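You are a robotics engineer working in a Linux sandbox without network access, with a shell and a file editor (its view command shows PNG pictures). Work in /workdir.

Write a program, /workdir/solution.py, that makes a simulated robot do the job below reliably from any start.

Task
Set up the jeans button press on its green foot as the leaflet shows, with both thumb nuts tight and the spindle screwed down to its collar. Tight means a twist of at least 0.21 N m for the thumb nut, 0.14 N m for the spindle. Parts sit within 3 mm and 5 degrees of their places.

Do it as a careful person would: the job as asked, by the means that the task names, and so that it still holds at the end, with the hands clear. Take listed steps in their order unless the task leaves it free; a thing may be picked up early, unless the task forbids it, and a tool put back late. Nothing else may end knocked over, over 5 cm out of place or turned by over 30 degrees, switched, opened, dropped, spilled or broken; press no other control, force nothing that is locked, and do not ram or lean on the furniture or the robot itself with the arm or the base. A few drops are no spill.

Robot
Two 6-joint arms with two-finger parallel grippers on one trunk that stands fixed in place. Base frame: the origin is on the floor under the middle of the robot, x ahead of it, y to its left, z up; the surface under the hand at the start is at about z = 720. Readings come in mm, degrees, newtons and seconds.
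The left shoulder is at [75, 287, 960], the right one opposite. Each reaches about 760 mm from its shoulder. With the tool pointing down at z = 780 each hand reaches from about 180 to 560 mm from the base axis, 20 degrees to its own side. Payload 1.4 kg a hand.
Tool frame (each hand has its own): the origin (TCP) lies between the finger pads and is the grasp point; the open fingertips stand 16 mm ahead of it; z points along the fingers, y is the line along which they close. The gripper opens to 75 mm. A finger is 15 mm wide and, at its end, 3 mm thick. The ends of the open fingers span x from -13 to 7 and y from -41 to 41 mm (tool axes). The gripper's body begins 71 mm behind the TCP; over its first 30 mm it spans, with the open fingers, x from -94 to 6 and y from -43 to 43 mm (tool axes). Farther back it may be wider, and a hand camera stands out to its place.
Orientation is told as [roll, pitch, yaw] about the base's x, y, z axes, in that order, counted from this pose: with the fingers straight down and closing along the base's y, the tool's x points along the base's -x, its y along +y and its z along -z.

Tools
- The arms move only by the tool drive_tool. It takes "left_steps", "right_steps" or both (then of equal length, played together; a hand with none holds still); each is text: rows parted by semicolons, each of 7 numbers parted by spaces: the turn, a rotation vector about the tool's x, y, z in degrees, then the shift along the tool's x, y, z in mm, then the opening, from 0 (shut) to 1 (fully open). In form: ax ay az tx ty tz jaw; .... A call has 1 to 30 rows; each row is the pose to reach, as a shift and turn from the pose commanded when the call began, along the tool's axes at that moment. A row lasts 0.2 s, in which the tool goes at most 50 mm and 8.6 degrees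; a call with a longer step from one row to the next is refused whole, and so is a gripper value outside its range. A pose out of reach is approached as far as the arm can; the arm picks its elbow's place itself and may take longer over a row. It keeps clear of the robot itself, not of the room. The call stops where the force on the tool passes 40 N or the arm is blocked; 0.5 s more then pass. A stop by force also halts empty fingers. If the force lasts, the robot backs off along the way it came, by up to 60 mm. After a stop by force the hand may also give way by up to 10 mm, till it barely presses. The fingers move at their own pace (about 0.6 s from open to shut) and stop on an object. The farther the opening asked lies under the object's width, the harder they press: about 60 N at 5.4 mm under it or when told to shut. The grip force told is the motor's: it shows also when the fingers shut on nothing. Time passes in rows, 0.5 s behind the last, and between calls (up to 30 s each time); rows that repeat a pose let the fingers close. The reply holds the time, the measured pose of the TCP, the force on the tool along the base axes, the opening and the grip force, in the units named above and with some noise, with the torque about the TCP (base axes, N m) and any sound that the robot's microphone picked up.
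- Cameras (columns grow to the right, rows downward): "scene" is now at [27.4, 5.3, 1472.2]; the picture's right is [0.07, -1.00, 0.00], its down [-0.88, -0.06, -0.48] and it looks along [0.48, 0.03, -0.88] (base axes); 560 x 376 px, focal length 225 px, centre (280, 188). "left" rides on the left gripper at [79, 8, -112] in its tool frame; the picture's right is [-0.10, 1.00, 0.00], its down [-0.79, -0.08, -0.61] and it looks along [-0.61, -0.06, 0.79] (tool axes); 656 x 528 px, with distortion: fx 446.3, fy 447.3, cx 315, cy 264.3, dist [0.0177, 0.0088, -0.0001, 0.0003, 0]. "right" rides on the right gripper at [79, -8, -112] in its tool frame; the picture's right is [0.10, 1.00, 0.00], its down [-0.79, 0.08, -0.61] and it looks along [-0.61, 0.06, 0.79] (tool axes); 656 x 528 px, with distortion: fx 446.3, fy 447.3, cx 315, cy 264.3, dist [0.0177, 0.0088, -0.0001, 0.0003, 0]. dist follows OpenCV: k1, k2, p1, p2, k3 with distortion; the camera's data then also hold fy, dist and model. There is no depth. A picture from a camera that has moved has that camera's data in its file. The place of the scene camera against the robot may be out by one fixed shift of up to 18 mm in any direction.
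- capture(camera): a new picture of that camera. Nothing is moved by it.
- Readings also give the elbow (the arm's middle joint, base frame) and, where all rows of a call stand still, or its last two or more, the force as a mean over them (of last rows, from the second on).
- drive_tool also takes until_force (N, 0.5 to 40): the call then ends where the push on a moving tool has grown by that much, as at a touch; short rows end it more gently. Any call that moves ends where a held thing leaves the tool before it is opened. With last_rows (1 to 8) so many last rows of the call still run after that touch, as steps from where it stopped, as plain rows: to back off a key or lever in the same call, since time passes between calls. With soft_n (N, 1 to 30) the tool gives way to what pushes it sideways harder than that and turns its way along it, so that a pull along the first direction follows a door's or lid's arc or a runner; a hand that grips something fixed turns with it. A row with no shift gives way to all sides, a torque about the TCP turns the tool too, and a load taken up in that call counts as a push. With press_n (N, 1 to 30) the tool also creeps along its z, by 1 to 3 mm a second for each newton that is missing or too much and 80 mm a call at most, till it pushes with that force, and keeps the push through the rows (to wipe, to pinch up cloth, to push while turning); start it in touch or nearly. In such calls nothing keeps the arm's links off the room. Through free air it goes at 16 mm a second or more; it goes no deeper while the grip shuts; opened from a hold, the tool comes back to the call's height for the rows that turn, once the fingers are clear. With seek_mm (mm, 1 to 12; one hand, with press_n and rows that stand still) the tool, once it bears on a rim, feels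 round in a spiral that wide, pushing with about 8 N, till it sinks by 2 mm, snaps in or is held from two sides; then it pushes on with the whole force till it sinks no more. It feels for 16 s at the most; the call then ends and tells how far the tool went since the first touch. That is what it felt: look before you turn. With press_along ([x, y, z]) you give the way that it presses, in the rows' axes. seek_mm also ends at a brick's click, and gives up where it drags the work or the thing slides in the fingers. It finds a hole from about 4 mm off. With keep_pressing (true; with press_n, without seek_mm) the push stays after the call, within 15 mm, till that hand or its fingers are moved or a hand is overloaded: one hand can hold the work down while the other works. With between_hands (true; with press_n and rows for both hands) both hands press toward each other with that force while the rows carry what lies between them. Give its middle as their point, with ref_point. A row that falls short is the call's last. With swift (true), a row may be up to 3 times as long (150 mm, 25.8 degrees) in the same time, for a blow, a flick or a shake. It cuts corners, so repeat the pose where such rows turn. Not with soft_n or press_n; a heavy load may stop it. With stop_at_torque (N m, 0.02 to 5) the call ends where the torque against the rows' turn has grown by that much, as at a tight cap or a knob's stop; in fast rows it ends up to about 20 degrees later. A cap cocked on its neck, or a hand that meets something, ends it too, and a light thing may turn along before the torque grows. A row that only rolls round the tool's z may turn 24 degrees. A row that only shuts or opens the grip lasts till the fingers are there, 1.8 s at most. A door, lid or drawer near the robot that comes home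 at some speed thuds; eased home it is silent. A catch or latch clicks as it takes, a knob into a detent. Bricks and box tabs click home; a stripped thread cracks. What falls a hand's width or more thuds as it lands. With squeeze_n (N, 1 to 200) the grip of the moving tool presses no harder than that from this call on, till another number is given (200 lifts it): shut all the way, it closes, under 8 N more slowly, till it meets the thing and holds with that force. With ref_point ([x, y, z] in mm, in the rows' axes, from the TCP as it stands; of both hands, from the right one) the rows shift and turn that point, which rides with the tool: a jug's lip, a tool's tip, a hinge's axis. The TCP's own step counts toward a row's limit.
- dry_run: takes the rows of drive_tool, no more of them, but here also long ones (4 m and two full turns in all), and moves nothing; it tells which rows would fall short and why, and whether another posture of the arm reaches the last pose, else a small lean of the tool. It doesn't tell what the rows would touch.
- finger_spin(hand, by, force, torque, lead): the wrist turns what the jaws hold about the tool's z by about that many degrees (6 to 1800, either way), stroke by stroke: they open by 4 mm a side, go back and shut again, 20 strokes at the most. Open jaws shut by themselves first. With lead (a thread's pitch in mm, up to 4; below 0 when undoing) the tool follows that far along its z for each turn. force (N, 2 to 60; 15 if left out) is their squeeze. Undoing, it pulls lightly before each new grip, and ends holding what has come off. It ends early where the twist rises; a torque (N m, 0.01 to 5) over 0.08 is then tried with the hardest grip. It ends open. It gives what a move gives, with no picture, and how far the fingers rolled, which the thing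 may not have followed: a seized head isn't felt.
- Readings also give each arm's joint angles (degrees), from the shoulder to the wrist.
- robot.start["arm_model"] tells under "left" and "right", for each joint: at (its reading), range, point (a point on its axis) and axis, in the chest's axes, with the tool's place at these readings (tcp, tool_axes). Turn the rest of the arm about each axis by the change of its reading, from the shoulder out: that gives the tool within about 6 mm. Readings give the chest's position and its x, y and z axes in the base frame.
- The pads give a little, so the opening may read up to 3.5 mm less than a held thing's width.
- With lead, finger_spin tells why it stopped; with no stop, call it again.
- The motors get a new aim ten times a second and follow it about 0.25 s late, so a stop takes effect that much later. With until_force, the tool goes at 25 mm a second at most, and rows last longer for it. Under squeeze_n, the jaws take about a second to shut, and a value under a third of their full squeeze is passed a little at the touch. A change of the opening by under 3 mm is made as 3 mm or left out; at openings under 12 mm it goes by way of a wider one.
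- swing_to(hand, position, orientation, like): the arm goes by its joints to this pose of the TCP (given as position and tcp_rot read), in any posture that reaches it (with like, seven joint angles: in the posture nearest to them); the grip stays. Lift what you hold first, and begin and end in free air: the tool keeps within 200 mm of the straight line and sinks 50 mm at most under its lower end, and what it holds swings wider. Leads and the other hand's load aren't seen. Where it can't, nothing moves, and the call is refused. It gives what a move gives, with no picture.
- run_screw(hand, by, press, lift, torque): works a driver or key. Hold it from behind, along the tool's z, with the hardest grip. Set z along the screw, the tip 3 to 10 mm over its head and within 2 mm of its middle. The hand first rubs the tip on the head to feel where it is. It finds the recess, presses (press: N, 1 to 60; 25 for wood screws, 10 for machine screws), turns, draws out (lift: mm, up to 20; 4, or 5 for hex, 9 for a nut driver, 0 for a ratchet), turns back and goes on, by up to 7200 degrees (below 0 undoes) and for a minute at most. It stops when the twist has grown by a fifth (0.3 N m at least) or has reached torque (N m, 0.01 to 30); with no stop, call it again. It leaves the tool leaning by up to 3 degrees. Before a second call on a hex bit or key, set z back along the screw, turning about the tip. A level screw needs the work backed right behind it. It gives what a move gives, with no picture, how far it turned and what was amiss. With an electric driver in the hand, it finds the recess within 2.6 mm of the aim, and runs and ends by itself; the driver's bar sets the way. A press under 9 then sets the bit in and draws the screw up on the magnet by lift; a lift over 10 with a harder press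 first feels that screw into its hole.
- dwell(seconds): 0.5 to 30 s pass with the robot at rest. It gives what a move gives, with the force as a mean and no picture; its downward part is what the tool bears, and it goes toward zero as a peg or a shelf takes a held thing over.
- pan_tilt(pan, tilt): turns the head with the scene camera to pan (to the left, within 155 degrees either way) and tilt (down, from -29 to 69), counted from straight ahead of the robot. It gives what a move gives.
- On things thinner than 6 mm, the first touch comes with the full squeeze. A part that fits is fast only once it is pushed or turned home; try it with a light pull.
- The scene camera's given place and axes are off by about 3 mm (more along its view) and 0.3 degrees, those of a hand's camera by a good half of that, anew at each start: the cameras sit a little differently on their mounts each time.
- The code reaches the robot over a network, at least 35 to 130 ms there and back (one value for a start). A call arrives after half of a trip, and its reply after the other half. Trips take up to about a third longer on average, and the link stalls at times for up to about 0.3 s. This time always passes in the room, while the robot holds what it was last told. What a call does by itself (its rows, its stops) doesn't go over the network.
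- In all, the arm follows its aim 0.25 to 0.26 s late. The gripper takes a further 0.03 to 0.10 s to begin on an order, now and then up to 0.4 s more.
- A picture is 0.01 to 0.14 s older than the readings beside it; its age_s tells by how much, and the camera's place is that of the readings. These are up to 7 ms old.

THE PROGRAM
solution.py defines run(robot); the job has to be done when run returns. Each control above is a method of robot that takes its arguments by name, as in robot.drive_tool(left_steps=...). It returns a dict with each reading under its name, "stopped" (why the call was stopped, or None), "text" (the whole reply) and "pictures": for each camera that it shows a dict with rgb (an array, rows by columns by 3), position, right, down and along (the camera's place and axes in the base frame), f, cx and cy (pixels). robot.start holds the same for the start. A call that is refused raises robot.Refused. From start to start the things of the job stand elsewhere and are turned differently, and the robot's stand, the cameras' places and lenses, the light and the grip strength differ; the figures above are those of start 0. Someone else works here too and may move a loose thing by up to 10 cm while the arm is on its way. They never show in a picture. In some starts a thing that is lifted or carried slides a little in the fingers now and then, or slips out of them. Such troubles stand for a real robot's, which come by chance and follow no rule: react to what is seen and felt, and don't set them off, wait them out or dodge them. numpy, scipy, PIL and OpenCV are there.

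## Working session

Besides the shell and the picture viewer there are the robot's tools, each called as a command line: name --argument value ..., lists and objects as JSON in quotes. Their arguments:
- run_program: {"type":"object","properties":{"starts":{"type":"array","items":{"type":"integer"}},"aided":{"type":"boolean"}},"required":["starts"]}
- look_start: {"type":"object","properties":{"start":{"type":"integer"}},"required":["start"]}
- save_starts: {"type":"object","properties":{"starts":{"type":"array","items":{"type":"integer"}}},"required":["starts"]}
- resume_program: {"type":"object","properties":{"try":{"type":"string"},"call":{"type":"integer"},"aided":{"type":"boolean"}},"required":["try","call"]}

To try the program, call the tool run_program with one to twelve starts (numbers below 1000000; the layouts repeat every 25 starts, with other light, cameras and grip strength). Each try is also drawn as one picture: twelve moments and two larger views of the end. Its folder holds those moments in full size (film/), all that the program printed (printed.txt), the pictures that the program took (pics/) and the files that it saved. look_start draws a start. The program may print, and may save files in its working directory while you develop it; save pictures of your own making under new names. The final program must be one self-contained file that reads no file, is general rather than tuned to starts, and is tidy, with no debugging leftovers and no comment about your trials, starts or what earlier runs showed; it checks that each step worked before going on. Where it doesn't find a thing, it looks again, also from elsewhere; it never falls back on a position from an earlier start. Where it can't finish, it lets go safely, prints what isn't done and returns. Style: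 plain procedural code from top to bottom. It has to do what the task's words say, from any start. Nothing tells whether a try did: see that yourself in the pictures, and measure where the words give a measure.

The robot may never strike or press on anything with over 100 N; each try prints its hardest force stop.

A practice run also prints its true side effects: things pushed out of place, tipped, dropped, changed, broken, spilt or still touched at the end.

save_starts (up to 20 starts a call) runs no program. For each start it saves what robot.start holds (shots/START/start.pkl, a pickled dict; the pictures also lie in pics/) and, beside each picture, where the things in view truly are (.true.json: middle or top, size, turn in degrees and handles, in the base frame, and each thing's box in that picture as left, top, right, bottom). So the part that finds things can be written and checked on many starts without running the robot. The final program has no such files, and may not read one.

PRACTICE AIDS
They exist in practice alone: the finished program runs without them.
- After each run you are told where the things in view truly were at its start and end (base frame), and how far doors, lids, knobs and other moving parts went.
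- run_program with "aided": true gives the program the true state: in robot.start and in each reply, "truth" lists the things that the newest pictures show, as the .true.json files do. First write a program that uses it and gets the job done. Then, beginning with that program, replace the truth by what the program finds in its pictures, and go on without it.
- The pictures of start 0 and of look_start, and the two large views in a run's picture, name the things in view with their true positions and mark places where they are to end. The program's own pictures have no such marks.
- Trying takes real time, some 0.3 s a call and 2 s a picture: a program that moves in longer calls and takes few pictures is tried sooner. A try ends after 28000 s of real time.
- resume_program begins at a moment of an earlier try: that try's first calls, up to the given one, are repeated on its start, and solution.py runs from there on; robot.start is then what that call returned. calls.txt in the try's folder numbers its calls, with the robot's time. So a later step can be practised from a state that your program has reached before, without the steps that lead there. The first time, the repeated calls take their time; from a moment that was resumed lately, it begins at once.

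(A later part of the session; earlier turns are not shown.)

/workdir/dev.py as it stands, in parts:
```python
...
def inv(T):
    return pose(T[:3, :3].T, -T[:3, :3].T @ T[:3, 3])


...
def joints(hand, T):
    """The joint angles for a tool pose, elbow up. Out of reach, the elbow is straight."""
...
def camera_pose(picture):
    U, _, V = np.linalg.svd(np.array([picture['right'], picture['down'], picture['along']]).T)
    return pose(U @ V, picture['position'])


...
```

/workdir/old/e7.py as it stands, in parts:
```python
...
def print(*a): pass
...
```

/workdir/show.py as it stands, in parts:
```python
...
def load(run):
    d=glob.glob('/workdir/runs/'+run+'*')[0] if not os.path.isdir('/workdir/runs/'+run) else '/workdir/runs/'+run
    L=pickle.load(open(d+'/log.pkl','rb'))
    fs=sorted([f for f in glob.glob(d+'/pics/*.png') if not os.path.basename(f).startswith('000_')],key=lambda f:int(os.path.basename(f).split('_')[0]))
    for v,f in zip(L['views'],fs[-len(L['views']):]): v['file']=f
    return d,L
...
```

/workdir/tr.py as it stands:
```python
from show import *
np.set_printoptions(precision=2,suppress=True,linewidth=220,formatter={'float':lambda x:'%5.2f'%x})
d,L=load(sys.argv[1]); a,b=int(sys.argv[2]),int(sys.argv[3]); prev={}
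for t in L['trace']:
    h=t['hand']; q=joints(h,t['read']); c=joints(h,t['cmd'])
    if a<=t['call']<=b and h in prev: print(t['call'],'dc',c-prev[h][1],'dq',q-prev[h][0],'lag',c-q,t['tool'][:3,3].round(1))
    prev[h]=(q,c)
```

run_program --starts '[0]' --aided true

```text
start 0: the program ran to its end; ended at 422 s after 318 calls; force stops 0; side effects: none; picture: runs/018_start0/film.png
truly, at the start (base frame, mm): cup die middle [437.0, -98.0, 756.0], turned -97.0 degrees; punch plate middle [431.0, 342.0, 743.0], turned -79.0 degrees; bridge middle [257.0, 10.0, 733.0], turned 108.0 degrees; spring sleeve middle [541.0, 149.0, 738.0], turned 28.0 degrees; spring sleeve middle [396.0, 216.0, 738.0], turned -64.0 degrees; thumb nut middle [375.0, -266.0, 728.0], turned -21.0 degrees; thumb nut middle [299.0, -253.0, 728.0], turned 111.0 degrees; spindle middle [426.0, -183.0, 765.0], turned -97.0 degrees; die block middle [431.0, -143.0, 738.0], turned -97.0 degrees; scrap tray middle [417.0, -425.0, 737.0], turned -90.0 degrees; plate rest middle [431.0, 342.0, 731.0], turned -79.0 degrees
truly, at the end (base frame, mm): punch plate middle [417.0, 50.0, 779.0], turned 89.0 degrees; bridge middle [384.0, 70.0, 758.0], turned 91.0 degrees; thumb nut middle [375.0, -266.0, 728.0], turned -21.0 degrees; thumb nut middle [299.0, -253.0, 728.0], turned 111.0 degrees; spindle middle [425.0, -183.0, 765.0], turned -96.0 degrees; plate rest middle [430.0, 341.0, 731.0], turned -79.0 degrees; scrap tray middle [417.0, -425.0, 737.0], turned -90.0 degrees; clamp nut middle [407.0, -650.0, 869.0], turned -90.0 degrees; grader lid middle [407.0, -650.0, 844.0], turned -90.0 degrees; die block middle [429.0, -143.0, 738.0], turned -96.0 degrees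; red sieve middle [407.0, -650.0, 822.0], turned -90.0 degrees; cracked sieve middle [407.0, -650.0, 801.0], turned -90.0 degrees
   0.2]
[251 333]    lined [-0.3 -0.9  1. ]
[254 339]     down 2 [-0.  -0.9 -0.9] 0.21
[256 340]   in hand plate 0.85 106 [-0.4  0.   0.1  0.1 -0.1  0. ] y 0.6
[256 340]   press 0.9 120 [-0.7  0.9 -0.   0.  -0.1 -0.1]
[256 340]    lined [ 0.8  0.4 -0.9]
[259 343]   sunk 24.11 [0.8 0.8] [-0.3, 0.4, -2.7]
[266 350]   blocked at -1.65 behind 5.35 [0.4 0.3] [-2.6, 2.1, 1.1]
[271 355]   TRUE [([416.0, 50.0, 779.0], 90.0, 0), ([430.0, 341.0, 731.0], -79.0, 0)]
[273 359] survey [('bridge', 0.81, array([242.,  15.])), ('nut', 0.93, array([ 286., -248.])), ('nut', 0.91, array([ 364., -261.])), ('full block', 0.89, array([ 418., -137.])), ('plate on rest', 0.73, array([419., 348.]))]
[273 359] plan bridge {'ease': 0.89, 'hand': 'left', 'tilt': 15, 'yaw': 288.0, 'seat_yaw': 270.81}
[276 365]   locate bridge 0.84 0.79 248 [246.3   9.8 721.8] [-6.3 -2.1  1.8  0.1 -0.   0.8]
[279 368]   locate bridge 0.86 0.79 201 [245.4   9.7 721.6] [ 0.2  0.9 -0.2  0.1  0.1 -0. ]
[282 373]     down 1 [0.  0.  0.1] 0.13
[283 374]   gripped 32.0 60.2 [ 0.1  0.2 -0.  -0.2 -0.1  0. ]
[284 376]     re-aim [-0.1 -2.5 -1.4  0.7 -0.3  0. ]
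[286 377]   in hand bridge 0.73 163 [ 0.5 -0.6 -0.9  0.3  0.1  0.3] y 0.4
[287 380]     re-aim [ 2.   0.3 -1.8 -5.7  4.  -2.5]
[289 382]   in hand bridge 0.79 165 [ 0.  -0.  -0.2 -0.1  0.1 -0.2] y 0.4
[289 382]   press 0.21 15 [ 1.2 -1.3 -1.8  0.  -0.   0. ]
[292 389]     down 2 [-18.9   4.4  -9. ] 4.19
[294 390]   in hand bridge 0.79 162 [-0.  -0.1  0.1 -0.1  0.1  0. ] y 0.4
[294 390]   press 0.87 71 [-1.1 -1.1  1.4 -0.1  0.   0.1]
[294 390]    lined [-19.9   5.3 -10.3]
[295 393]     re-aim [ 0.4 -0.9 -0.2 -4.2  1.3 -0.3]
[297 397]     down 2 [-18.9   6.9  -2.1] 4.71
[299 398]   in hand bridge 0.77 159 [-0.  -0.  -0.  -0.1 -0.1  0. ] y 0.4
[299 398]   press 0.93 66 [-0.1  0.6  0.2  0.   0.1  0. ]
[299 398]    lined [-18.2   6.9  -2.2]
[301 402]     re-aim [ 0.5 -0.8  0.2 -4.9  1.4  0.1]
[302 404]     down 2 [-21.3   8.3  -6.8] 5.23
[304 405]   in hand bridge 0.77 160 [ 0.   0.  -0.1 -0.  -0.  -0. ] y 0.4
[304 405]   press 0.83 75 [-0.6  0.6  0.4  0.   0.  -0. ]
[304 405]    lined [-20.9   9.   -7.3]
[306 407]   sunk 17.2 [-22.    9.4] [-0.4, 0.4, -2.4]
[311 412]   blocked at -1.06 behind 5.94 [-21.2   9.5] [1.1, -1.6, 2.5]
[316 417]   TRUE [([384.0, 70.0, 758.0], 91.0, 90)]
[318 422] survey [('nut', 0.93, array([ 286., -248.])), ('nut', 0.91, array([ 364., -260.])), ('full block', 0.89, array([ 419., -139.])), ('plate on rest', 0.73, array([423., 349.]))]
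```

```bash
cd /workdir; grep -v "foot \|survey" runs/018_start0/printed.txt | head -100 | cut -c1-150; python3 tr.py 018 283 311; python3 - <<'EOF'
from show import *
d,L=load('018')
for t in L['trace']:
    if 283<=t['call']<=296: print(t['call'],t['t'],joints(t['hand'],t['cmd']),t['F'],t['text'][:200])
EOF
```

```text
[45 70] plan die {'ease': 0.26, 'hand': 'right', 'tilt': 20, 'yaw': 31.0, 'seat_yaw': 90.81}
[48 75]   locate full block 0.89 0.88 360 [ 420.2 -138.6  718.9] [-0.4  1.5 -1.1  0.2 -0.2  2.8]
[51 79]   locate full block 0.88 0.81 199 [ 419.6 -137.8  719.7] [-0.7 -0.7  0.8  0.1 -0.  -0.2]
[53 82]     down 0 [-0.9  0.2  0.1] 0.23
[54 83]   gripped 26.7 59.8 [ 1.2  0.5 -0.1  0.1  0.2  0.2]
[57 86]   in hand die 0.84 67 [-0.1 -1.3 -0.3  0.6  0.4  0. ] y 0.4
[60 91]   in hand die 0.86 18 [ 0.1  0.1  0.1 -0.  -0.1 -0. ] y 0.3
[60 91]   press 0.77 225 [ 0.8  1.7 -0.2  0.1 -0.   0.2]
[63 96]     down 2 [ 0.3 -1.5  0.4] 0.39
[65 97]   in hand die 1.0 13 [-0.1  0.   0.1  0.   0.  -0. ] y 0.4
[65 97]   press 0.74 179 [-1.1 -1.4 -0.1 -0.  -0.  -0.3]
[65 97]    lined [-1.2 -0.5  0.3]
[68 103]     down 2 [ 1.3 -0.6 -1. ] 0.38
[70 104]   in hand die 0.77 17 [ 0.   0.  -0.  -0.  -0.1 -0. ] y 0.3
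[70 104]   press 0.79 180 [-0.5 -0.4  0.2  0.  -0.  -0.1]
[70 104]    lined [ 1.  -0.1 -1.3]
[73 109]     down 2 [1.4 0.7 1.3] 0.42
[75 110]   in hand die 0.77 24 [-0.1 -0.   0.1  0.  -0.   0. ] y 0.4
[75 110]   press 0.8 198 [-0.2 -0.1 -0.2  0.1 -0.   0. ]
[75 110]    lined [1.2 0.8 1.4]
[78 113]   blocked at 11.36 behind 5.27 [0.8 0.4] [-3.4, -1.4, 3.6]
[81 119]     down 2 [ 1.9 -0.   2.4] 0.64
[83 120]   in hand die 0.89 32 [ 0.2  0.2 -0.1  0.  -0.2 -0. ] y 0.2
[83 120]   press 0.81 203 [ 0.1 -0.  -0.2 -0.  -0.   0. ]
[83 120]    lined [2.1 0.  2.6]
[86 125]     down 2 [-2.   0.1 -0.2] 0.47
[88 126]   in hand die 1.0 11 [-0.2 -0.1  0.  -0.  -0.  -0. ] y 0.4
[88 126]   press 0.78 183 [0.4 1.2 0.1 0.  0.  0.1]
[88 126]    lined [-1.1 -0.3 -0.3]
[91 132]     down 2 [-0.8  0.2 -4.2] 0.44
[93 133]   in hand die 0.8 8 [-0.   0.   0.1  0.  -0.  -0. ] y 0.4
[93 133]   press 0.75 177 [ 0.4  0.   0.4 -0.   0.   0. ]
[93 133]    lined [-0.9 -0.3 -4.6]
[96 136]   sunk 6.01 [-0.3 -0.4] [-4.4, -3.5, 0.6]
[99 139]   blocked at 0.19 behind 7.19 [-0.   0.2] [5.3, 3.9, 3.4]
[104 144]   TRUE [([417.0, 50.0, 742.0], -37.0, 0), ([429.0, -143.0, 738.0], -96.0, 0)]
[106 148] plan sleeve {'ease': 0.87, 'hand': 'left', 'tilt': 30, 'yaw': 340.0, 'seat_yaw': 320.81}
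[109 155]   locate sleeve 0.9 0.94 139 [528.4 156.  719.3] [-3.   0.1 -0.7  0.  -0.1 -0. ]
[112 159]   locate sleeve 0.92 0.75 111 [527.6 156.1 718.6] [-0.8  0.1 -0.7 -0.1 -0.2  0. ]
[114 163]     down 0 [ 0.3 -1.  -0.7] 0.25
[115 165]   gripped 25.2 12.5 [ 1.3 -0.8  2.7  0.2 -0.1  0.3]
[118 167]   in hand sleeve 0.75 80 [ 0.1 -0.6 -0.4 -0.5 -0.3  0. ] y 0.3
[121 172]   in hand sleeve 0.8 86 [ 0.1 -0.1 -0.1 -0.   0.  -0. ] y 0.3
[121 172]   press 0.73 74 [ 0.4 -0.2 -0.2  0.   0.   0. ]
[124 177]     down 2 [-0.4 -0.4  1. ] 0.5
[126 178]   in hand sleeve 0.79 85 [-0.  0. -0.  0. -0.  0.] y 0.3
[126 178]   press 0.83 105 [-0.2 -0.1 -0.  -0.   0.   0. ]
[126 178]    lined [-0.7 -0.3  0.8]
[130 182]   sunk 85.2 [-1.3 -0.8] [2.6, -1.5, 2.1]
[132 186]     down 1 [ 0.5 -0.3  0.8] 0.48
[134 187]   in hand sleeve 0.78 83 [-0.1 -0.   0.  -0.   0.  -0. ] y 0.2
[134 187]   press 0.85 108 [ 0.1  0.  -0.1  0.   0.   0. ]
[134 187]    lined [ 0.4 -0.3  1. ]
[138 191]   sunk 58.53 [-0.3 -0.2] [-0.2, -0.6, 2.1]
[152 205]   blocked at -1.45 behind 5.55 [-0.2 -0.6] [-1.5, 2.1, 7.2]
[157 209]   TRUE [([417.0, -2.0, 760.0], 8.0, 0), ([396.0, 216.0, 738.0], -64.0, 0)]
[159 213] plan sleeve {'ease': 0.87, 'hand': 'left', 'tilt': 30, 'yaw': 350.0, 'seat_yaw': 330.81}
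[162 218]   locate sleeve 0.9 0.92 137 [381.8 220.5 719.9] [-2.8 -1.9 -0.1  0.  -0.1  0. ]
[165 222]   locate sleeve 0.92 0.8 119 [381.  220.6 719.3] [-0.8  0.1 -0.6  0.  -0.2  0. ]
[168 228]     down 1 [-1.1 -0.1 -0.5] 0.46
[169 231]   gripped 25.7 9.4 [ 2.  -0.8  0.3  0.3 -0.   0.4]
[172 233]   in hand sleeve 0.81 87 [ 0.8 -0.4 -1.   0.  -0.6 -0. ] y 0.7
[175 237]   in hand sleeve 0.79 85 [ 0.1 -0.  -0.   0.1 -0.1  0. ] y 0.7
[175 237]   press 0.82 246 [-0.3  0.7 -0.6  0.   0.  -0. ]
[178 242]     down 2 [0.7 0.9 0.6] 0.35
[180 243]   in hand sleeve 0.76 83 [-0.  0.  0.  0. -0.  0.] y 0.7
[180 243]   press 0.84 261 [ 1.3 -1.4 -0.4  0.   0.1  0.1]
[180 243]    lined [-0.7 -0.4  0.9]
[184 248]   sunk 87.03 [-1.  -0.5] [0.4, -0.5, 3.0]
[185 249]     down 0 [ 0.  -0.1  0.2] 0.32
[187 250]   in hand sleeve 0.78 85 [ 0. -0. -0. -0.  0. -0.] y 0.7
[187 250]   press 0.89 286 [ 0.1  0.   0.   0.  -0.   0.1]
[187 250]    lined [ 0.1 -0.2  0. ]
[191 254]   sunk 58.28 [0.9 0.2] [1.3, -2.3, 1.5]
[205 269]   blocked at -1.29 behind 5.71 [0.5 0.2] [-2.4, 1.1, 7.5]
[210 273]   TRUE [([417.0, -2.0, 760.0], 8.0, 0), ([417.0, 102.0, 760.0], -83.0, 0)]
[212 277] plan plate {'ease': 0.77, 'hand': 'left', 'tilt': 15, 'yaw': 99.0, 'seat_yaw': 270.81}
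[215 284]   locate plate on rest 0.8 0.77 306 [413.2 347.5 721.7] [-0.4  4.   1.7 -0.1 -0.1  2.2]
[218 287]   locate plate on rest 0.83 0.56 164 [413.2 348.3 721.5] [ 0.9 -0.1 -0.2  0.1 -0.4  0.2]
[220 290]     down 0 [-0.5 -0.  -0.5] 0.3
[221 292]   gripped 31.6 60.0 [ 0.  -0.1  1.2  0.1 -0.  -0.2]
[222 293]     re-aim [ 0.2 -2.3 -1.3  0.5  0.4  0.2]
[224 294]   in hand plate 0.76 120 [ 1.5  0.3 -3.2 -0.  -0.5  0.2] y 0.4
[228 304]   in hand plate 0.85 123 [-0.1  0.2 -1.6  0.  -0.2 -0.2] y 0.5
[228 304]   press 0.84 103 [-0.9 -0.4  1.3  0.1  0.  -0.1]
[231 311]     down 2 [-7.6  2.8  2.2] 1.64
[233 312]   in hand plate 0.9 129 [-0.   0.  -3.4 -0.  -0.   0. ] y 0.6
[233 312]   press 1.0 43 [ 0.1  0.7 -0.2 -0.  -0.   0. ]
[233 312]    lined [-6.9  2.9 -1.1]
[236 317]     down 2 [-1.4 -0.2 -0.7] 0.48
[238 318]   in hand plate 0.9 130 [ 0.2 -0.  -0.3 -0.  -0.2  0. ] y 0.6
[238 318]   press 1.0 43 [ 0.4 -0.6 -0.2  0.  -0.   0. ]
[238 318]    lined [-2.8 -0.4 -1.6]
[241 324]     down 2 [-0.6 -1.1  2.6] 0.36
[243 325]   in hand plate 0.88 127 [ 0.  -0.  -0.1 -0.1 -0.   0. ] y 0.6
[243 325]   press 0.98 41 [ 0.2 -0.2 -0.1  0.  -0.  -0. ]
[243 325]    lined [-1.  -1.2  2.7]
[247 329]   sunk 51.8 [-0.5 -0.5] [0.8, -0.3, -3.1]
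[249 332]     down 1 [ 0.3 -0.6  0.3] 0.6
[251 333]   in hand plate 0.86 113 [-0.5  0.1  0.2  0.1 -0.3  0.1] y 0.6
283 dc [ 0.00  0.00  0.00  0.00  0.00  0.00] dq [-0.06 -0.02  0.08 -0.12  0.18 -0.03] lag [ 0.15  0.87  0.13 -0.36 -0.65 -0.20] [244.80 11.80 742.10]
284 dc [ 0.00 -5.89 -1.98  4.86 -0.00 -0.00] dq [ 0.27 -2.55 -0.47  3.85 -0.31 -0.24] lag [-0.11 -2.47 -1.39  0.65 -0.34  0.04] [243.60 15.30 756.50]
287 dc [24.64 14.12 -45.49 41.89 -8.22 -42.33] dq [22.56 11.35 -45.09 48.28 -12.53 -39.81] lag [ 1.97  0.29 -1.78 -5.75  3.97 -2.49] [392.20 56.00 850.90]
290 dc [-4.66 -5.79 14.61 -1.82 -2.53  4.74] dq [-2.55 -4.85 13.36 -8.23  1.29  2.26] lag [-0.14 -0.65 -0.54  0.66  0.14 -0.01] [357.50 62.70 830.00]
291 dc [ 1.72 -2.06 -2.17 -2.07  2.10 -1.32] dq [ 1.22 -1.95 -2.01 -1.29  1.94 -0.99] lag [ 0.35 -0.76 -0.69 -0.12  0.30 -0.34] [383.60 61.50 849.50]
292 dc [ 0.37 -0.53 -0.82 -1.13  0.64 -0.50] dq [ 0.28 -0.37 -0.68 -0.00  0.20 -0.21] lag [ 0.44 -0.93 -0.83 -1.24  0.74 -0.63] [388.90 61.00 854.70]
295 dc [ 0.20 -0.11 -1.18 -0.67  0.56 -0.27] dq [ 0.23 -0.10 -1.81  2.24  0.03 -0.59] lag [ 0.41 -0.93 -0.19 -4.15  1.27 -0.31] [390.90 62.00 863.10]
296 dc [-0.41  0.94  0.17  4.16 -1.27  0.00] dq [-0.25  0.11  0.83 -0.20 -0.23  0.06] lag [ 0.25 -0.10 -0.85  0.21  0.23 -0.37] [386.30 62.30 858.90]
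297 dc [ 0.23 -0.21 -0.36 -1.49  0.65  0.00] dq [ 0.17  0.10 -1.15  0.76  0.30 -0.28] lag [ 0.32 -0.41 -0.07 -2.05  0.57 -0.09] [390.00 62.30 863.00]
300 dc [ 0.14 -0.46  0.49 -1.61  0.36  0.00] dq [ 0.07 -0.09  0.06 -0.16 -0.00 -0.12] lag [ 0.39 -0.78  0.36 -3.49  0.94  0.03] [390.80 62.40 863.30]
301 dc [ 0.15 -0.47  0.48 -2.11  0.60  0.00] dq [-0.00 -0.41  0.64 -0.67  0.15 -0.09] lag [ 0.54 -0.84  0.21 -4.94  1.39  0.12] [391.20 62.70 863.40]
302 dc [-0.54  0.82 -0.19  4.93 -1.39  0.00] dq [-0.11  0.58  0.26  0.32 -0.25  0.13] lag [ 0.11 -0.59 -0.24 -0.33  0.25 -0.01] [387.10 63.70 858.50]
305 dc [ 0.00  0.24  0.52 -0.76  0.00  0.00] dq [ 0.03  0.11  0.82 -0.92 -0.00 -0.03] lag [ 0.08 -0.46 -0.54 -0.17  0.25  0.02] [386.60 64.30 854.30]
306 dc [ 0.00  0.25  0.51 -0.76  0.00  0.00] dq [-0.04  0.23  0.45 -0.58 -0.06 -0.08] lag [ 0.12 -0.44 -0.48 -0.35  0.31  0.10] [386.00 64.20 850.80]
307 dc [ 0.00  0.33  0.62 -0.94  0.00  0.00] dq [ 0.02  0.65  0.31 -0.92  0.09  0.07] lag [ 0.10 -0.77 -0.17 -0.37  0.22  0.03] [386.90 64.00 845.10]
308 dc [ 0.00  0.34  0.59 -0.94  0.00  0.00] dq [ 0.05  0.32  0.45 -0.82 -0.09 -0.04] lag [ 0.05 -0.75 -0.03 -0.49  0.31  0.07] [387.20 63.90 841.00]
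309 dc [ 0.00  0.36  0.57 -0.93 -0.00 -0.00] dq [-0.09  0.25  0.72 -1.08  0.06  0.11] lag [ 0.14 -0.64 -0.18 -0.34  0.24 -0.04] [386.80 63.70 836.30]
310 dc [-0.00  0.38  0.55 -0.92  0.00  0.00] dq [ 0.03  0.18  0.50 -0.67 -0.00 -0.03] lag [ 0.11 -0.45 -0.13 -0.59  0.25 -0.01] [386.50 64.10 833.00]
311 dc [ 0.00  0.39  0.52 -0.92 -0.00 -0.00] dq [ 0.04  0.04  0.02 -0.06 -0.00 -0.04] lag [ 0.07 -0.10  0.37 -1.44  0.25  0.03] [386.70 64.30 832.60]
283 374.4 [-58.2  34.3 120.9   7.4  -4.9 -17.9] [0.0, -2.1, 3.4] left joints allow a turn about the tool's z of: [30.0, -30.0]
284 375.6 [-58.2  28.4 118.9  12.3  -4.9 -17.9] [-0.2, 0.0, -7.9] left joints allow a turn about the tool's z of: [40.0, -40.0]
287 380.5 [-33.6  42.5  73.4  54.2 -13.2 -60.2] [-4.5, -4.3, -1.5] left joints allow a turn about the tool's z of: [50.0, -180.0]
290 384.2 [-38.2  36.7  88.   52.4 -15.7 -55.5] [2.6, -0.9, -3.3] left joints allow a turn about the tool's z of: [60.0, -180.0]
291 387.0 [-36.5  34.6  85.8  50.3 -13.6 -56.8] [1.8, -1.1, -3.0] left joints allow a turn about the tool's z of: [60.0, -180.0]
292 389.3 [-36.2  34.1  85.   49.2 -13.  -57.3] [-2.1, 0.3, -3.9] left joints allow a turn about the tool's z of: [60.0, -180.0]
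295 392.6 [-36.   34.   83.8  48.5 -12.4 -57.6] [1.8, -2.3, -0.8] left joints allow a turn about the tool's z of: [60.0, -180.0]
296 394.7 [-36.4  34.9  84.   52.7 -13.7 -57.6] [2.8, -2.6, -2.5] left joints allow a turn about the tool's z of: [60.0, -180.0]
```

```bash
cd /workdir; python3 tr.py 018 58 99; python3 - <<'EOF'
from show import *
for run,cs in (('018',(284,222)),('014',(167,))):
  d,L=load(run)
  for c in cs:
    t=[t for t in L['trace'] if t['call']==c][0]; v=[v for v in L['views'] if v['call']==c+2][0]
    r=camera_pose(v['raw'])@inv(L['state']['mount'][t['hand']]); print(run,c,np.linalg.norm(t['cmd'][:3,3]-t['read'][:3,3]),np.linalg.norm(t['cmd'][:3,3]-r[:3,3]))
EOF
```

```text
58 dc [14.81 21.87 -31.86 18.29 13.48 41.60] dq [15.12 19.81 -32.71 18.90 12.58 40.44] lag [-0.15  0.36  0.56 -0.71  0.58  0.95] [404.50 54.60 793.10]
61 dc [-0.23  1.22  1.18 -2.30 -0.00  0.00] dq [-0.23  0.93  1.73 -2.35  0.05  0.48] lag [-0.14  0.65  0.01 -0.66  0.53  0.47] [404.20 51.30 778.60]
62 dc [ 0.41  0.15 -0.22  0.07 -0.00  0.00] dq [ 0.27  0.05 -0.34 -0.29 -0.01 -0.12] lag [-0.01  0.74  0.13 -0.31  0.54  0.59] [404.60 55.00 779.80]
63 dc [-0.43  0.11 -0.05  0.22 -0.00  0.00] dq [-0.33  0.13 -0.03  0.66  0.05  0.30] lag [-0.11  0.72  0.10 -0.74  0.49  0.29] [404.60 51.10 778.60]
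66 dc [-0.17  0.06 -0.02 -0.13 -0.00  0.00] dq [-0.00  0.17  0.69 -0.25  0.04 -0.04] lag [-0.28  0.61 -0.60 -0.61  0.45  0.33] [402.00 48.70 774.20]
67 dc [-0.05 -0.04 -0.54  0.03 -0.00  0.00] dq [-0.04 -0.04 -0.97 -0.24 -0.11 -0.08] lag [-0.29  0.61 -0.17 -0.35  0.56  0.40] [407.30 53.00 779.00]
68 dc [ 0.00 -0.00  0.08  0.15 -0.00  0.00] dq [-0.19 -0.04  0.54 -0.26  0.10  0.14] lag [-0.10  0.65 -0.62  0.06  0.46  0.26] [407.00 50.70 777.00]
71 dc [ 0.26 -0.05 -0.12  0.28 -0.00  0.00] dq [ 0.14  0.06 -0.63  1.11 -0.02  0.28] lag [ 0.01  0.54 -0.10 -0.77  0.48 -0.02] [405.50 50.70 778.90]
72 dc [ 0.00 -0.12  0.35 -0.45 -0.00  0.00] dq [-0.01 -0.15 -0.12 -0.51  0.09 -0.09] lag [ 0.03  0.57  0.36 -0.72  0.39  0.07] [407.70 53.10 780.90]
73 dc [-0.40  0.01  0.26 -0.05 -0.00  0.00] dq [-0.14  0.13  0.02  0.20  0.06  0.03] lag [-0.23  0.45  0.61 -0.96  0.33  0.04] [407.50 51.40 779.60]
76 dc [ 0.00  0.40  0.24 -0.64  0.00  0.00] dq [ 0.02  0.32  0.10 -0.50 -0.08 -0.03] lag [-0.24  0.53  0.74 -1.10  0.41  0.07] [407.90 51.70 776.70]
77 dc [ 0.00  0.41  0.22 -0.63 -0.00 -0.00] dq [ 0.01  0.28  0.38 -0.51  0.00  0.03] lag [-0.25  0.66  0.59 -1.22  0.41  0.04] [407.20 51.10 772.90]
78 dc [-0.00  0.42  0.20 -0.62  0.00  0.00] dq [-0.01 -0.00  0.12 -0.12  0.00  0.01] lag [-0.24  1.08  0.66 -1.71  0.41  0.03] [407.10 50.90 772.40]
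79 dc [ 0.00 -1.24 -0.43  1.76 -0.00  0.00] dq [-0.10 -0.22  0.25  0.45  0.05  0.03] lag [-0.14  0.06 -0.02 -0.40  0.35  0.01] [405.70 48.50 772.90]
80 dc [ 0.33 -0.32 -0.24  0.28 -0.00  0.00] dq [ 0.24 -0.72 -0.03  0.30 -0.01  0.13] lag [-0.05  0.45 -0.22 -0.42  0.36 -0.13] [405.20 50.80 778.90]
81 dc [-0.38  0.11 -0.12  0.03 -0.00  0.00] dq [-0.29 -0.09 -0.18 -0.07  0.09  0.00] lag [-0.14  0.66 -0.16 -0.32  0.27 -0.13] [408.00 50.30 780.50]
84 dc [ 0.42  0.19 -0.07  0.12 -0.00  0.00] dq [ 0.30  0.12 -0.30  0.30 -0.03 -0.07] lag [-0.02  0.73  0.07 -0.50  0.30 -0.06] [406.20 52.20 780.70]
85 dc [-0.61  0.18  0.12 -0.09  0.67  0.00] dq [-0.36  0.11  0.46 -0.30  0.42  0.02] lag [-0.27  0.80 -0.28 -0.29  0.55 -0.09] [406.30 49.60 777.90]
86 dc [ 0.39  0.07 -0.14  0.09 -0.00  0.00] dq [ 0.22  0.04 -0.05  0.20  0.04 -0.07] lag [-0.10  0.83 -0.37 -0.39  0.50 -0.02] [404.30 50.60 777.70]
89 dc [-0.29 -0.00 -0.03 -0.01 -0.00  0.00] dq [-0.22  0.12  0.00  0.36  0.20  0.05] lag [-0.17  0.70 -0.39 -0.77  0.30 -0.06] [403.90 48.40 776.60]
90 dc [ 0.37 -0.06 -0.07 -0.29 -0.00  0.00] dq [ 0.08  0.45 -0.93 -0.01 -0.05 -0.01] lag [ 0.11  0.19  0.46 -1.05  0.35 -0.06] [406.40 51.50 777.00]
91 dc [ 0.00 -0.27  0.40 -0.20 -0.00  0.00] dq [ 0.08 -0.02  0.83 -0.76  0.05 -0.06] lag [ 0.03 -0.06  0.03 -0.48  0.30  0.01] [404.60 51.00 773.70]
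94 dc [ 0.00  0.34  0.20 -0.54  0.00  0.00] dq [-0.01  0.00  0.42 -0.61 -0.04  0.06] lag [ 0.05  0.27 -0.18 -0.42  0.35 -0.05] [404.90 50.90 772.10]
95 dc [ 0.00  0.35  0.19 -0.54  0.00  0.00] dq [-0.03  0.05  0.25 -0.44  0.00 -0.01] lag [ 0.07  0.57 -0.24 -0.52  0.34 -0.04] [405.10 50.90 770.80]
96 dc [ 0.00  0.35  0.18 -0.53 -0.00 -0.00] dq [ 0.01  0.42  0.04 -0.34 -0.03 -0.08] lag [ 0.06  0.50 -0.10 -0.71  0.37  0.03] [404.90 50.80 767.30]
97 dc [ 0.00  0.45  0.21 -0.65  0.00  0.00] dq [ 0.03  0.42 -0.05 -0.36  0.02  0.07] lag [ 0.03  0.53  0.15 -1.01  0.35 -0.04] [405.00 51.30 764.20]
98 dc [-0.00  0.46  0.19 -0.65  0.00  0.00] dq [-0.09  0.32  0.03 -0.35 -0.00 -0.01] lag [ 0.12  0.68  0.31 -1.30  0.35 -0.02] [405.70 50.90 761.60]
99 dc [ 0.00  0.47  0.17 -0.64 -0.00 -0.00] dq [ 0.10 -0.06  0.14 -0.16 -0.07 -0.02] lag [ 0.01  1.20  0.33 -1.78  0.43 -0.00] [405.20 51.40 761.50]
018 284 25.261229264861598 24.60702099354465
018 222 23.538751329998302 23.52372276254568
014 167 22.638821449309567 22.33876969139598
```

```bash
cd /workdir && ls && wc -l src/*.py
```

```text
build.py
cal.py
dev.py
e1.py
footfits.pkl
geo.py
geo2.py
geo3.py
kin.py
lib0.py
old
parts.py
pics
runs
shots
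show.py
solution.py
src
start0
sub.py
t_map.py
t_scene.py
tq.py
tr.py
v
vis.py
x1.py
x3.py
x4.py
x5.py
zoom.py
  138 src/a_base.py
   66 src/b_models.py
  268 src/c_vision.py
   68 src/d_survey.py
   90 src/e_calib.py
  173 src/f_motion.py
  136 src/g_plan.py
  283 src/h_task.py
   46 src/z_debug.py
 1268 total
```

```bash
cd /workdir && cat src/a_base.py src/f_motion.py
```

```text
"""Sets up the jeans button press in the leaflet's order.

The head camera finds the parts. Each hand camera is calibrated on the fixed foot and then
measures the parts on the table, in the fingers and on the press by fitting their edges.
Lengths are in mm, angles in degrees, poses are 4 x 4 matrices.
"""
import cv2
import numpy as np
from scipy.spatial.transform import Rotation

TABLE = 720.0
SIDE = {'left': 1, 'right': -1}
STATE = {}


class Trouble(Exception):
    """A step has not worked."""


# ---------------------------------------------------------------- poses

def turn(vector):
    return Rotation.from_rotvec(vector, degrees=True).as_matrix()


def about(axis, angle):
    c, s = np.cos(np.radians(angle)), np.sin(np.radians(angle))
    i, j = (axis + 1) % 3, (axis + 2) % 3
    R = np.eye(3)
    R[i, i], R[i, j], R[j, i], R[j, j] = c, -s, s, c
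    return R


def pose(R, p):
    T = np.eye(4)
    T[:3, :3], T[:3, 3] = R, p
    return T


def flat(x=0.0, y=0.0, z=0.0, yaw=0.0):
    return pose(about(2, yaw), [x, y, z])


def inv(T):
    return pose(T[:3, :3].T, -T[:3, :3].T @ T[:3, 3])


def apply(T, points):
    return np.asarray(points, float) @ T[:3, :3].T + T[:3, 3]


def twist(x):
    return pose(turn(x[3:]), x[:3])


def untwist(T):
    return np.r_[T[:3, 3], Rotation.from_matrix(T[:3, :3]).as_rotvec(degrees=True)]


def yaw_of(T):
    return np.degrees(np.arctan2(-T[0, 1], T[1, 1]))


def lean_of(T):
    return np.degrees(np.arccos(np.clip(T[2, 2], -1, 1)))


def wrap(angle, period=360):
    return (angle + period / 2) % period - period / 2


def apart(A, B):
    return np.hypot(*(A[:2, 3] - B[:2, 3]))


# ---------------------------------------------------------------- the arms

DOWN = np.diag([-1.0, 1.0, -1.0])
WRIST_TO_TCP = np.array([44.0, 0.0, 166.3])
UPPER_ARM = 264.0
FOREARM = np.array([245.0, 0.0, 60.0])
WRIST_LINK = 74.0
JOINT_LOW = np.array([-140, -60, 24, -80, -80, -112])
JOINT_HIGH = np.array([140, 110, 168, 80, 80, 112])


def arm_base(hand):
    return np.array([60.0, 300.0 * SIDE[hand], 960.0])


def heading(hand, point):
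    way = point[:2] - arm_base(hand)[:2]
    return np.degrees(np.arctan2(way[1], way[0]))


def aim(yaw, tilt):
    """The tool's axes with the fingers pointing down and leaning by tilt toward yaw."""
    return about(2, yaw) @ about(1, -tilt) @ DOWN


def chain(hand, q):
    """The tool's pose, and each joint's axis and a point on it."""
    R1 = about(2, q[0])
    shoulder = arm_base(hand) + R1 @ [20, 0, 0]
    elbow = shoulder + R1 @ about(1, q[1]) @ [0, 0, UPPER_ARM]
    knuckle = elbow + R1 @ about(1, q[1] + q[2] - 90) @ FOREARM
    R4 = R1 @ about(1, q[1] + q[2] + q[3] - 180)
    wrist = knuckle - R4[:, 2] * WRIST_LINK
    R5 = R4 @ about(0, q[4])
    R = R5 @ about(2, q[5]) @ DOWN
    axes = np.array([R1[:, 2], R1[:, 1], R1[:, 1], R1[:, 1], R4[:, 0], R5[:, 2]])
    points = np.array([arm_base(hand), shoulder, elbow, knuckle, wrist, wrist])
    return pose(R, wrist + R @ WRIST_TO_TCP), axes, points


def joints(hand, T):
    """The joint angles for a tool pose, elbow up. Out of reach, the elbow is straight."""
    wrist = T[:3, 3] - T[:3, :3] @ WRIST_TO_TCP - arm_base(hand)
    q0 = np.degrees(np.arctan2(wrist[1], wrist[0]))
    M = about(2, -q0) @ T[:3, :3] @ DOWN
    pitch = np.arctan2(M[0, 2], M[2, 2])
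    out = np.hypot(wrist[0], wrist[1]) + WRIST_LINK * np.sin(pitch) - 20
    up = wrist[2] + WRIST_LINK * np.cos(pitch)
    length = np.linalg.norm(FOREARM)
    bend = np.arccos(np.clip((out ** 2 + up ** 2 - UPPER_ARM ** 2 - length ** 2) / (2 * UPPER_ARM * length), -1, 1))
    q1 = np.arctan2(out, up) - np.arctan2(length * np.sin(bend), UPPER_ARM + length * np.cos(bend))
    q2 = bend + np.arctan2(FOREARM[2], FOREARM[0])
    roll = np.arcsin(np.clip(-M[1, 2], -1, 1))
    return np.r_[q0, np.degrees([q1, q2, pitch + np.pi - q1 - q2, roll, np.arctan2(M[1, 0], M[1, 1])])]


def room(hand, T):
    """How many degrees the tightest joint has to spare at this true tool pose."""
    q = joints(hand, T) - STATE['errors'][OFFSETS[hand]]
    if joints(hand, T)[2] < 15:
        return -20.0
    return min((q - JOINT_LOW).min(), (JOINT_HIGH - q).min())



# ---------------------------------------------------------------- moving

FULL_GAP = 75.0
FRICTION = np.array([0.17, 0.8, 0.55, 0.45, 0.5, 0.42])   # degrees by which a moving joint trails its command
STIFFNESS = np.array([1.4, 1.4, 1.4, 0.2, 0.2, 0.2])       # N m for each degree
RE_AIM = 20.5           # left this far behind, the robot adds the lag to its aim by itself
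CLEAR_Z = TABLE + 165   # with the TCP this high, an empty hand passes over everything


def gap_of(hand):
    return STATE['reply'][hand + '_finger_gap']


def line(A, B, step=30.0):
    """Poses on the straight way from A to B."""
    way = untwist(inv(A) @ B)
    count = int(max(1, np.ceil(np.linalg.norm(way[:3]) / step - 0.01), np.ceil(np.linalg.norm(way[3:]) / 6.5)))
    return [A @ twist(way * (i + 1) / count) for i in range(count)]


def lag(hand):
    return joints(hand, STATE['command'][hand]) - joints(hand, read_pose(hand))


def drive(hand, commands, gap=None, **options):
    """Sends poses as the motors read them. Returns why the robot stopped early, or None."""
    STATE['gap'][hand] = STATE['gap'][hand] if gap is None else float(np.clip(gap, 0, FULL_GAP))
    poses = []
    for command in commands:
        last = poses[-1] if poses else STATE['command'][hand]
        way = untwist(inv(last) @ command)
        poses += line(last, command) if np.linalg.norm(way[:3]) > 48 or np.linalg.norm(way[3:]) > 8.3 else [command]
    while poses:
        start, rows = STATE['command'][hand], []
        while poses and len(rows) < 30 and not (rows and np.linalg.norm(rows[-1][3:]) > 165):
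            rows.append(untwist(inv(start) @ poses.pop(0)))
        text = '; '.join(' '.join('%.4f' % v for v in (*row[3:], *row[:3], STATE['gap'][hand] / FULL_GAP)) for row in rows)
        reply = STATE['reply'] = STATE['robot'].drive_tool(**{hand + '_steps': text}, **options)
        STATE['command'][hand] = start @ twist(rows[-1])
        trace(hand, options)  #D
        if reply['stopped'] or 'press_n' in options:
            STATE['command'][hand] = read_pose(hand)
            STATE['adrift'].add(hand)
        if reply['stopped']:
            return reply['stopped']
        if np.linalg.norm(STATE['command'][hand][:3, 3] - read_pose(hand)[:3, 3]) > RE_AIM:
            STATE['bias'][hand] -= lag(hand)
            STATE['re-aimed'].add(hand)
            say('    re-aim', lag(hand))  #D
    return None


def hang(hand, q, push=0.0):
    """How far the commands have to lead, apart from friction, to carry the load and push down with push N."""
    T, axes, points = chain(hand, q)
    levers = np.cross(axes, T[:3, 3] - points)[:, 2] / 1000
    return STATE['bias'][hand] + (9.81 * STATE['load'][hand] - push) * levers / STIFFNESS


def follow(hand, path, gap=None, push=0.0, learn=0.0, **options):
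    """Leads the tool through true poses, with each joint's command ahead by its friction."""
    last, command = joints(hand, read_pose(hand)), joints(hand, STATE['command'][hand])
    way, commands = np.zeros(6), []
    for T in path:
        q = read_joints(hand, T)
        moves = np.abs(q - last) > 0.04
        way[moves], last[moves] = np.sign(q - last)[moves], q[moves]
        command = np.where(way != 0, last + hang(hand, q, push) + FRICTION * way, command)
        commands.append(chain(hand, command)[0])
    STATE['re-aimed'].discard(hand)
    stopped = drive(hand, commands, gap, **options)
    if not stopped and hand not in STATE['re-aimed']:
        STATE['bias'][hand] += learn * np.abs(way) * np.clip(last - joints(hand, read_pose(hand)), -3, 3)
    return stopped


def glide(hand, path, gap=None, learn=0.3):
    """A move through free air. What is missed at its end corrects the next commands."""
    stopped = follow(hand, path, gap, learn=learn)
    if stopped:
        raise Trouble('the %s hand was stopped' % hand)


def move(hand, goal, gap=None, step=30.0):
    glide(hand, line(tool(hand), goal, step), gap)


def sparing(hand, goal, point):
    """A pose that puts the point where goal does, and leaves joints alone that are all but right."""
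    now, q = true_joints(hand, read_pose(hand)), joints(hand, goal)
    q[4:] = np.where(np.abs(q - now) < 0.45, now, q)[4:]
    T, axes, points = chain(hand, q)
    rates = np.radians(np.cross(axes, apply(T, point) - points))
    ways = np.array([(1, 0, 0, 0, 0, 0), (0, 1, 0, -1, 0, 0), (0, 0, 1, -1, 0, 0)])
    q += np.linalg.lstsq((ways @ rates).T, apply(goal, point) - apply(T, point), rcond=1e-3)[0] @ ways
    if abs(q[0] - now[0]) * np.linalg.norm(rates[0]) < 0.4:
        q[0] = now[0]
    return chain(hand, q)[0]


def miss(hand, goal, point):
    """How far a point that rides with the tool lies beside its goal, with a little for the tool's turn."""
    beside = np.hypot(*(apply(tool(hand), point) - apply(goal, point))[:2])
    return np.hypot(beside, 0.5 * np.linalg.norm(untwist(inv(goal) @ tool(hand))[3:]))


def come_down(hand, goal, point=(0, 0, 0), tolerance=0.8, tries=4):
    """Comes down to goal from just above, again until it hits: only so does friction repeat itself."""
    for attempt in range(tries):
        end = sparing(hand, goal, point)
        above = flat(z=10) @ end
        glide(hand, line(tool(hand), above, 10) + line(above, end, 2.5), learn=0.7 if attempt == 0 else 0.5)
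        if miss(hand, goal, point) < tolerance and abs(tool(hand)[2, 3] - goal[2, 3]) < 2.2:
            break
    say('    down', attempt, apply(tool(hand), point) - apply(goal, point), round(np.linalg.norm(untwist(inv(goal) @ tool(hand))[3:]), 2))  #D


def resync(hand):
    """After a stop or a press the commanded pose is unknown, so it is set anew. Only in free air."""
    if hand in STATE['adrift']:
        T = read_pose(hand)
        angles = Rotation.from_matrix(T[:3, :3] @ DOWN).as_euler('xyz', degrees=True)
        try:
            STATE['reply'] = STATE['robot'].swing_to(hand=hand, position=T[:3, 3].tolist(), orientation=angles.tolist())
        except STATE['robot'].Refused:
            return
        STATE['command'][hand] = T
        STATE['adrift'].discard(hand)
        STATE['bias'][hand] *= 0


def raised(hand, T, z):
    """The pose at height z or above, drawn toward the shoulder as far as the reach demands."""
    T = flat(z=max(0, z - T[2, 3])) @ T
    inward = apply(flat(yaw=heading(hand, T[:3, 3])), [-8, 0, 0])
    for _ in range(12):
        if joints(hand, T)[2] > JOINT_LOW[2] + 6:
            break
        T = flat(*inward) @ T
    return T


def travel(hand, goal, gap=None, z=CLEAR_Z):
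    """Goes up to height z, over by the joints and down to the goal."""
    here = tool(hand)
    up, over = raised(hand, here, z), raised(hand, goal, z)
    path = line(here, up) if up[2, 3] > here[2, 3] + 3 else []
    if hand in STATE['adrift']:
        if path:
            glide(hand, path)
        resync(hand)
        up, path = tool(hand), []
    a, b = joints(hand, up), joints(hand, over)
    count = int(np.ceil(max(np.abs(b - a).max() / 5, np.linalg.norm(up[:3, 3] - over[:3, 3]) / 35, 1)))
    for share in np.arange(1, count + 1) / count:
        path.append(raised(hand, chain(hand, a + (b - a) * share)[0], z - 5))
    if over[2, 3] > goal[2, 3] + 1:
        path += line(over, goal)
    glide(hand, path, gap)


def park(hand):
    """Takes the hand out of the head camera's view and the other hand's way."""
    rest = pose(aim(0, 25), [290, 340 * SIDE[hand], 1090])
    if np.linalg.norm(tool(hand)[:3, 3] - rest[:3, 3]) > 40:
        travel(hand, rest, z=CLEAR_Z + 45)


def set_fingers(hand, gap, squeeze=None):
    options = {} if squeeze is None else dict(squeeze_n=squeeze)
    drive(hand, [STATE['command'][hand]] * 2, gap, **options)
```

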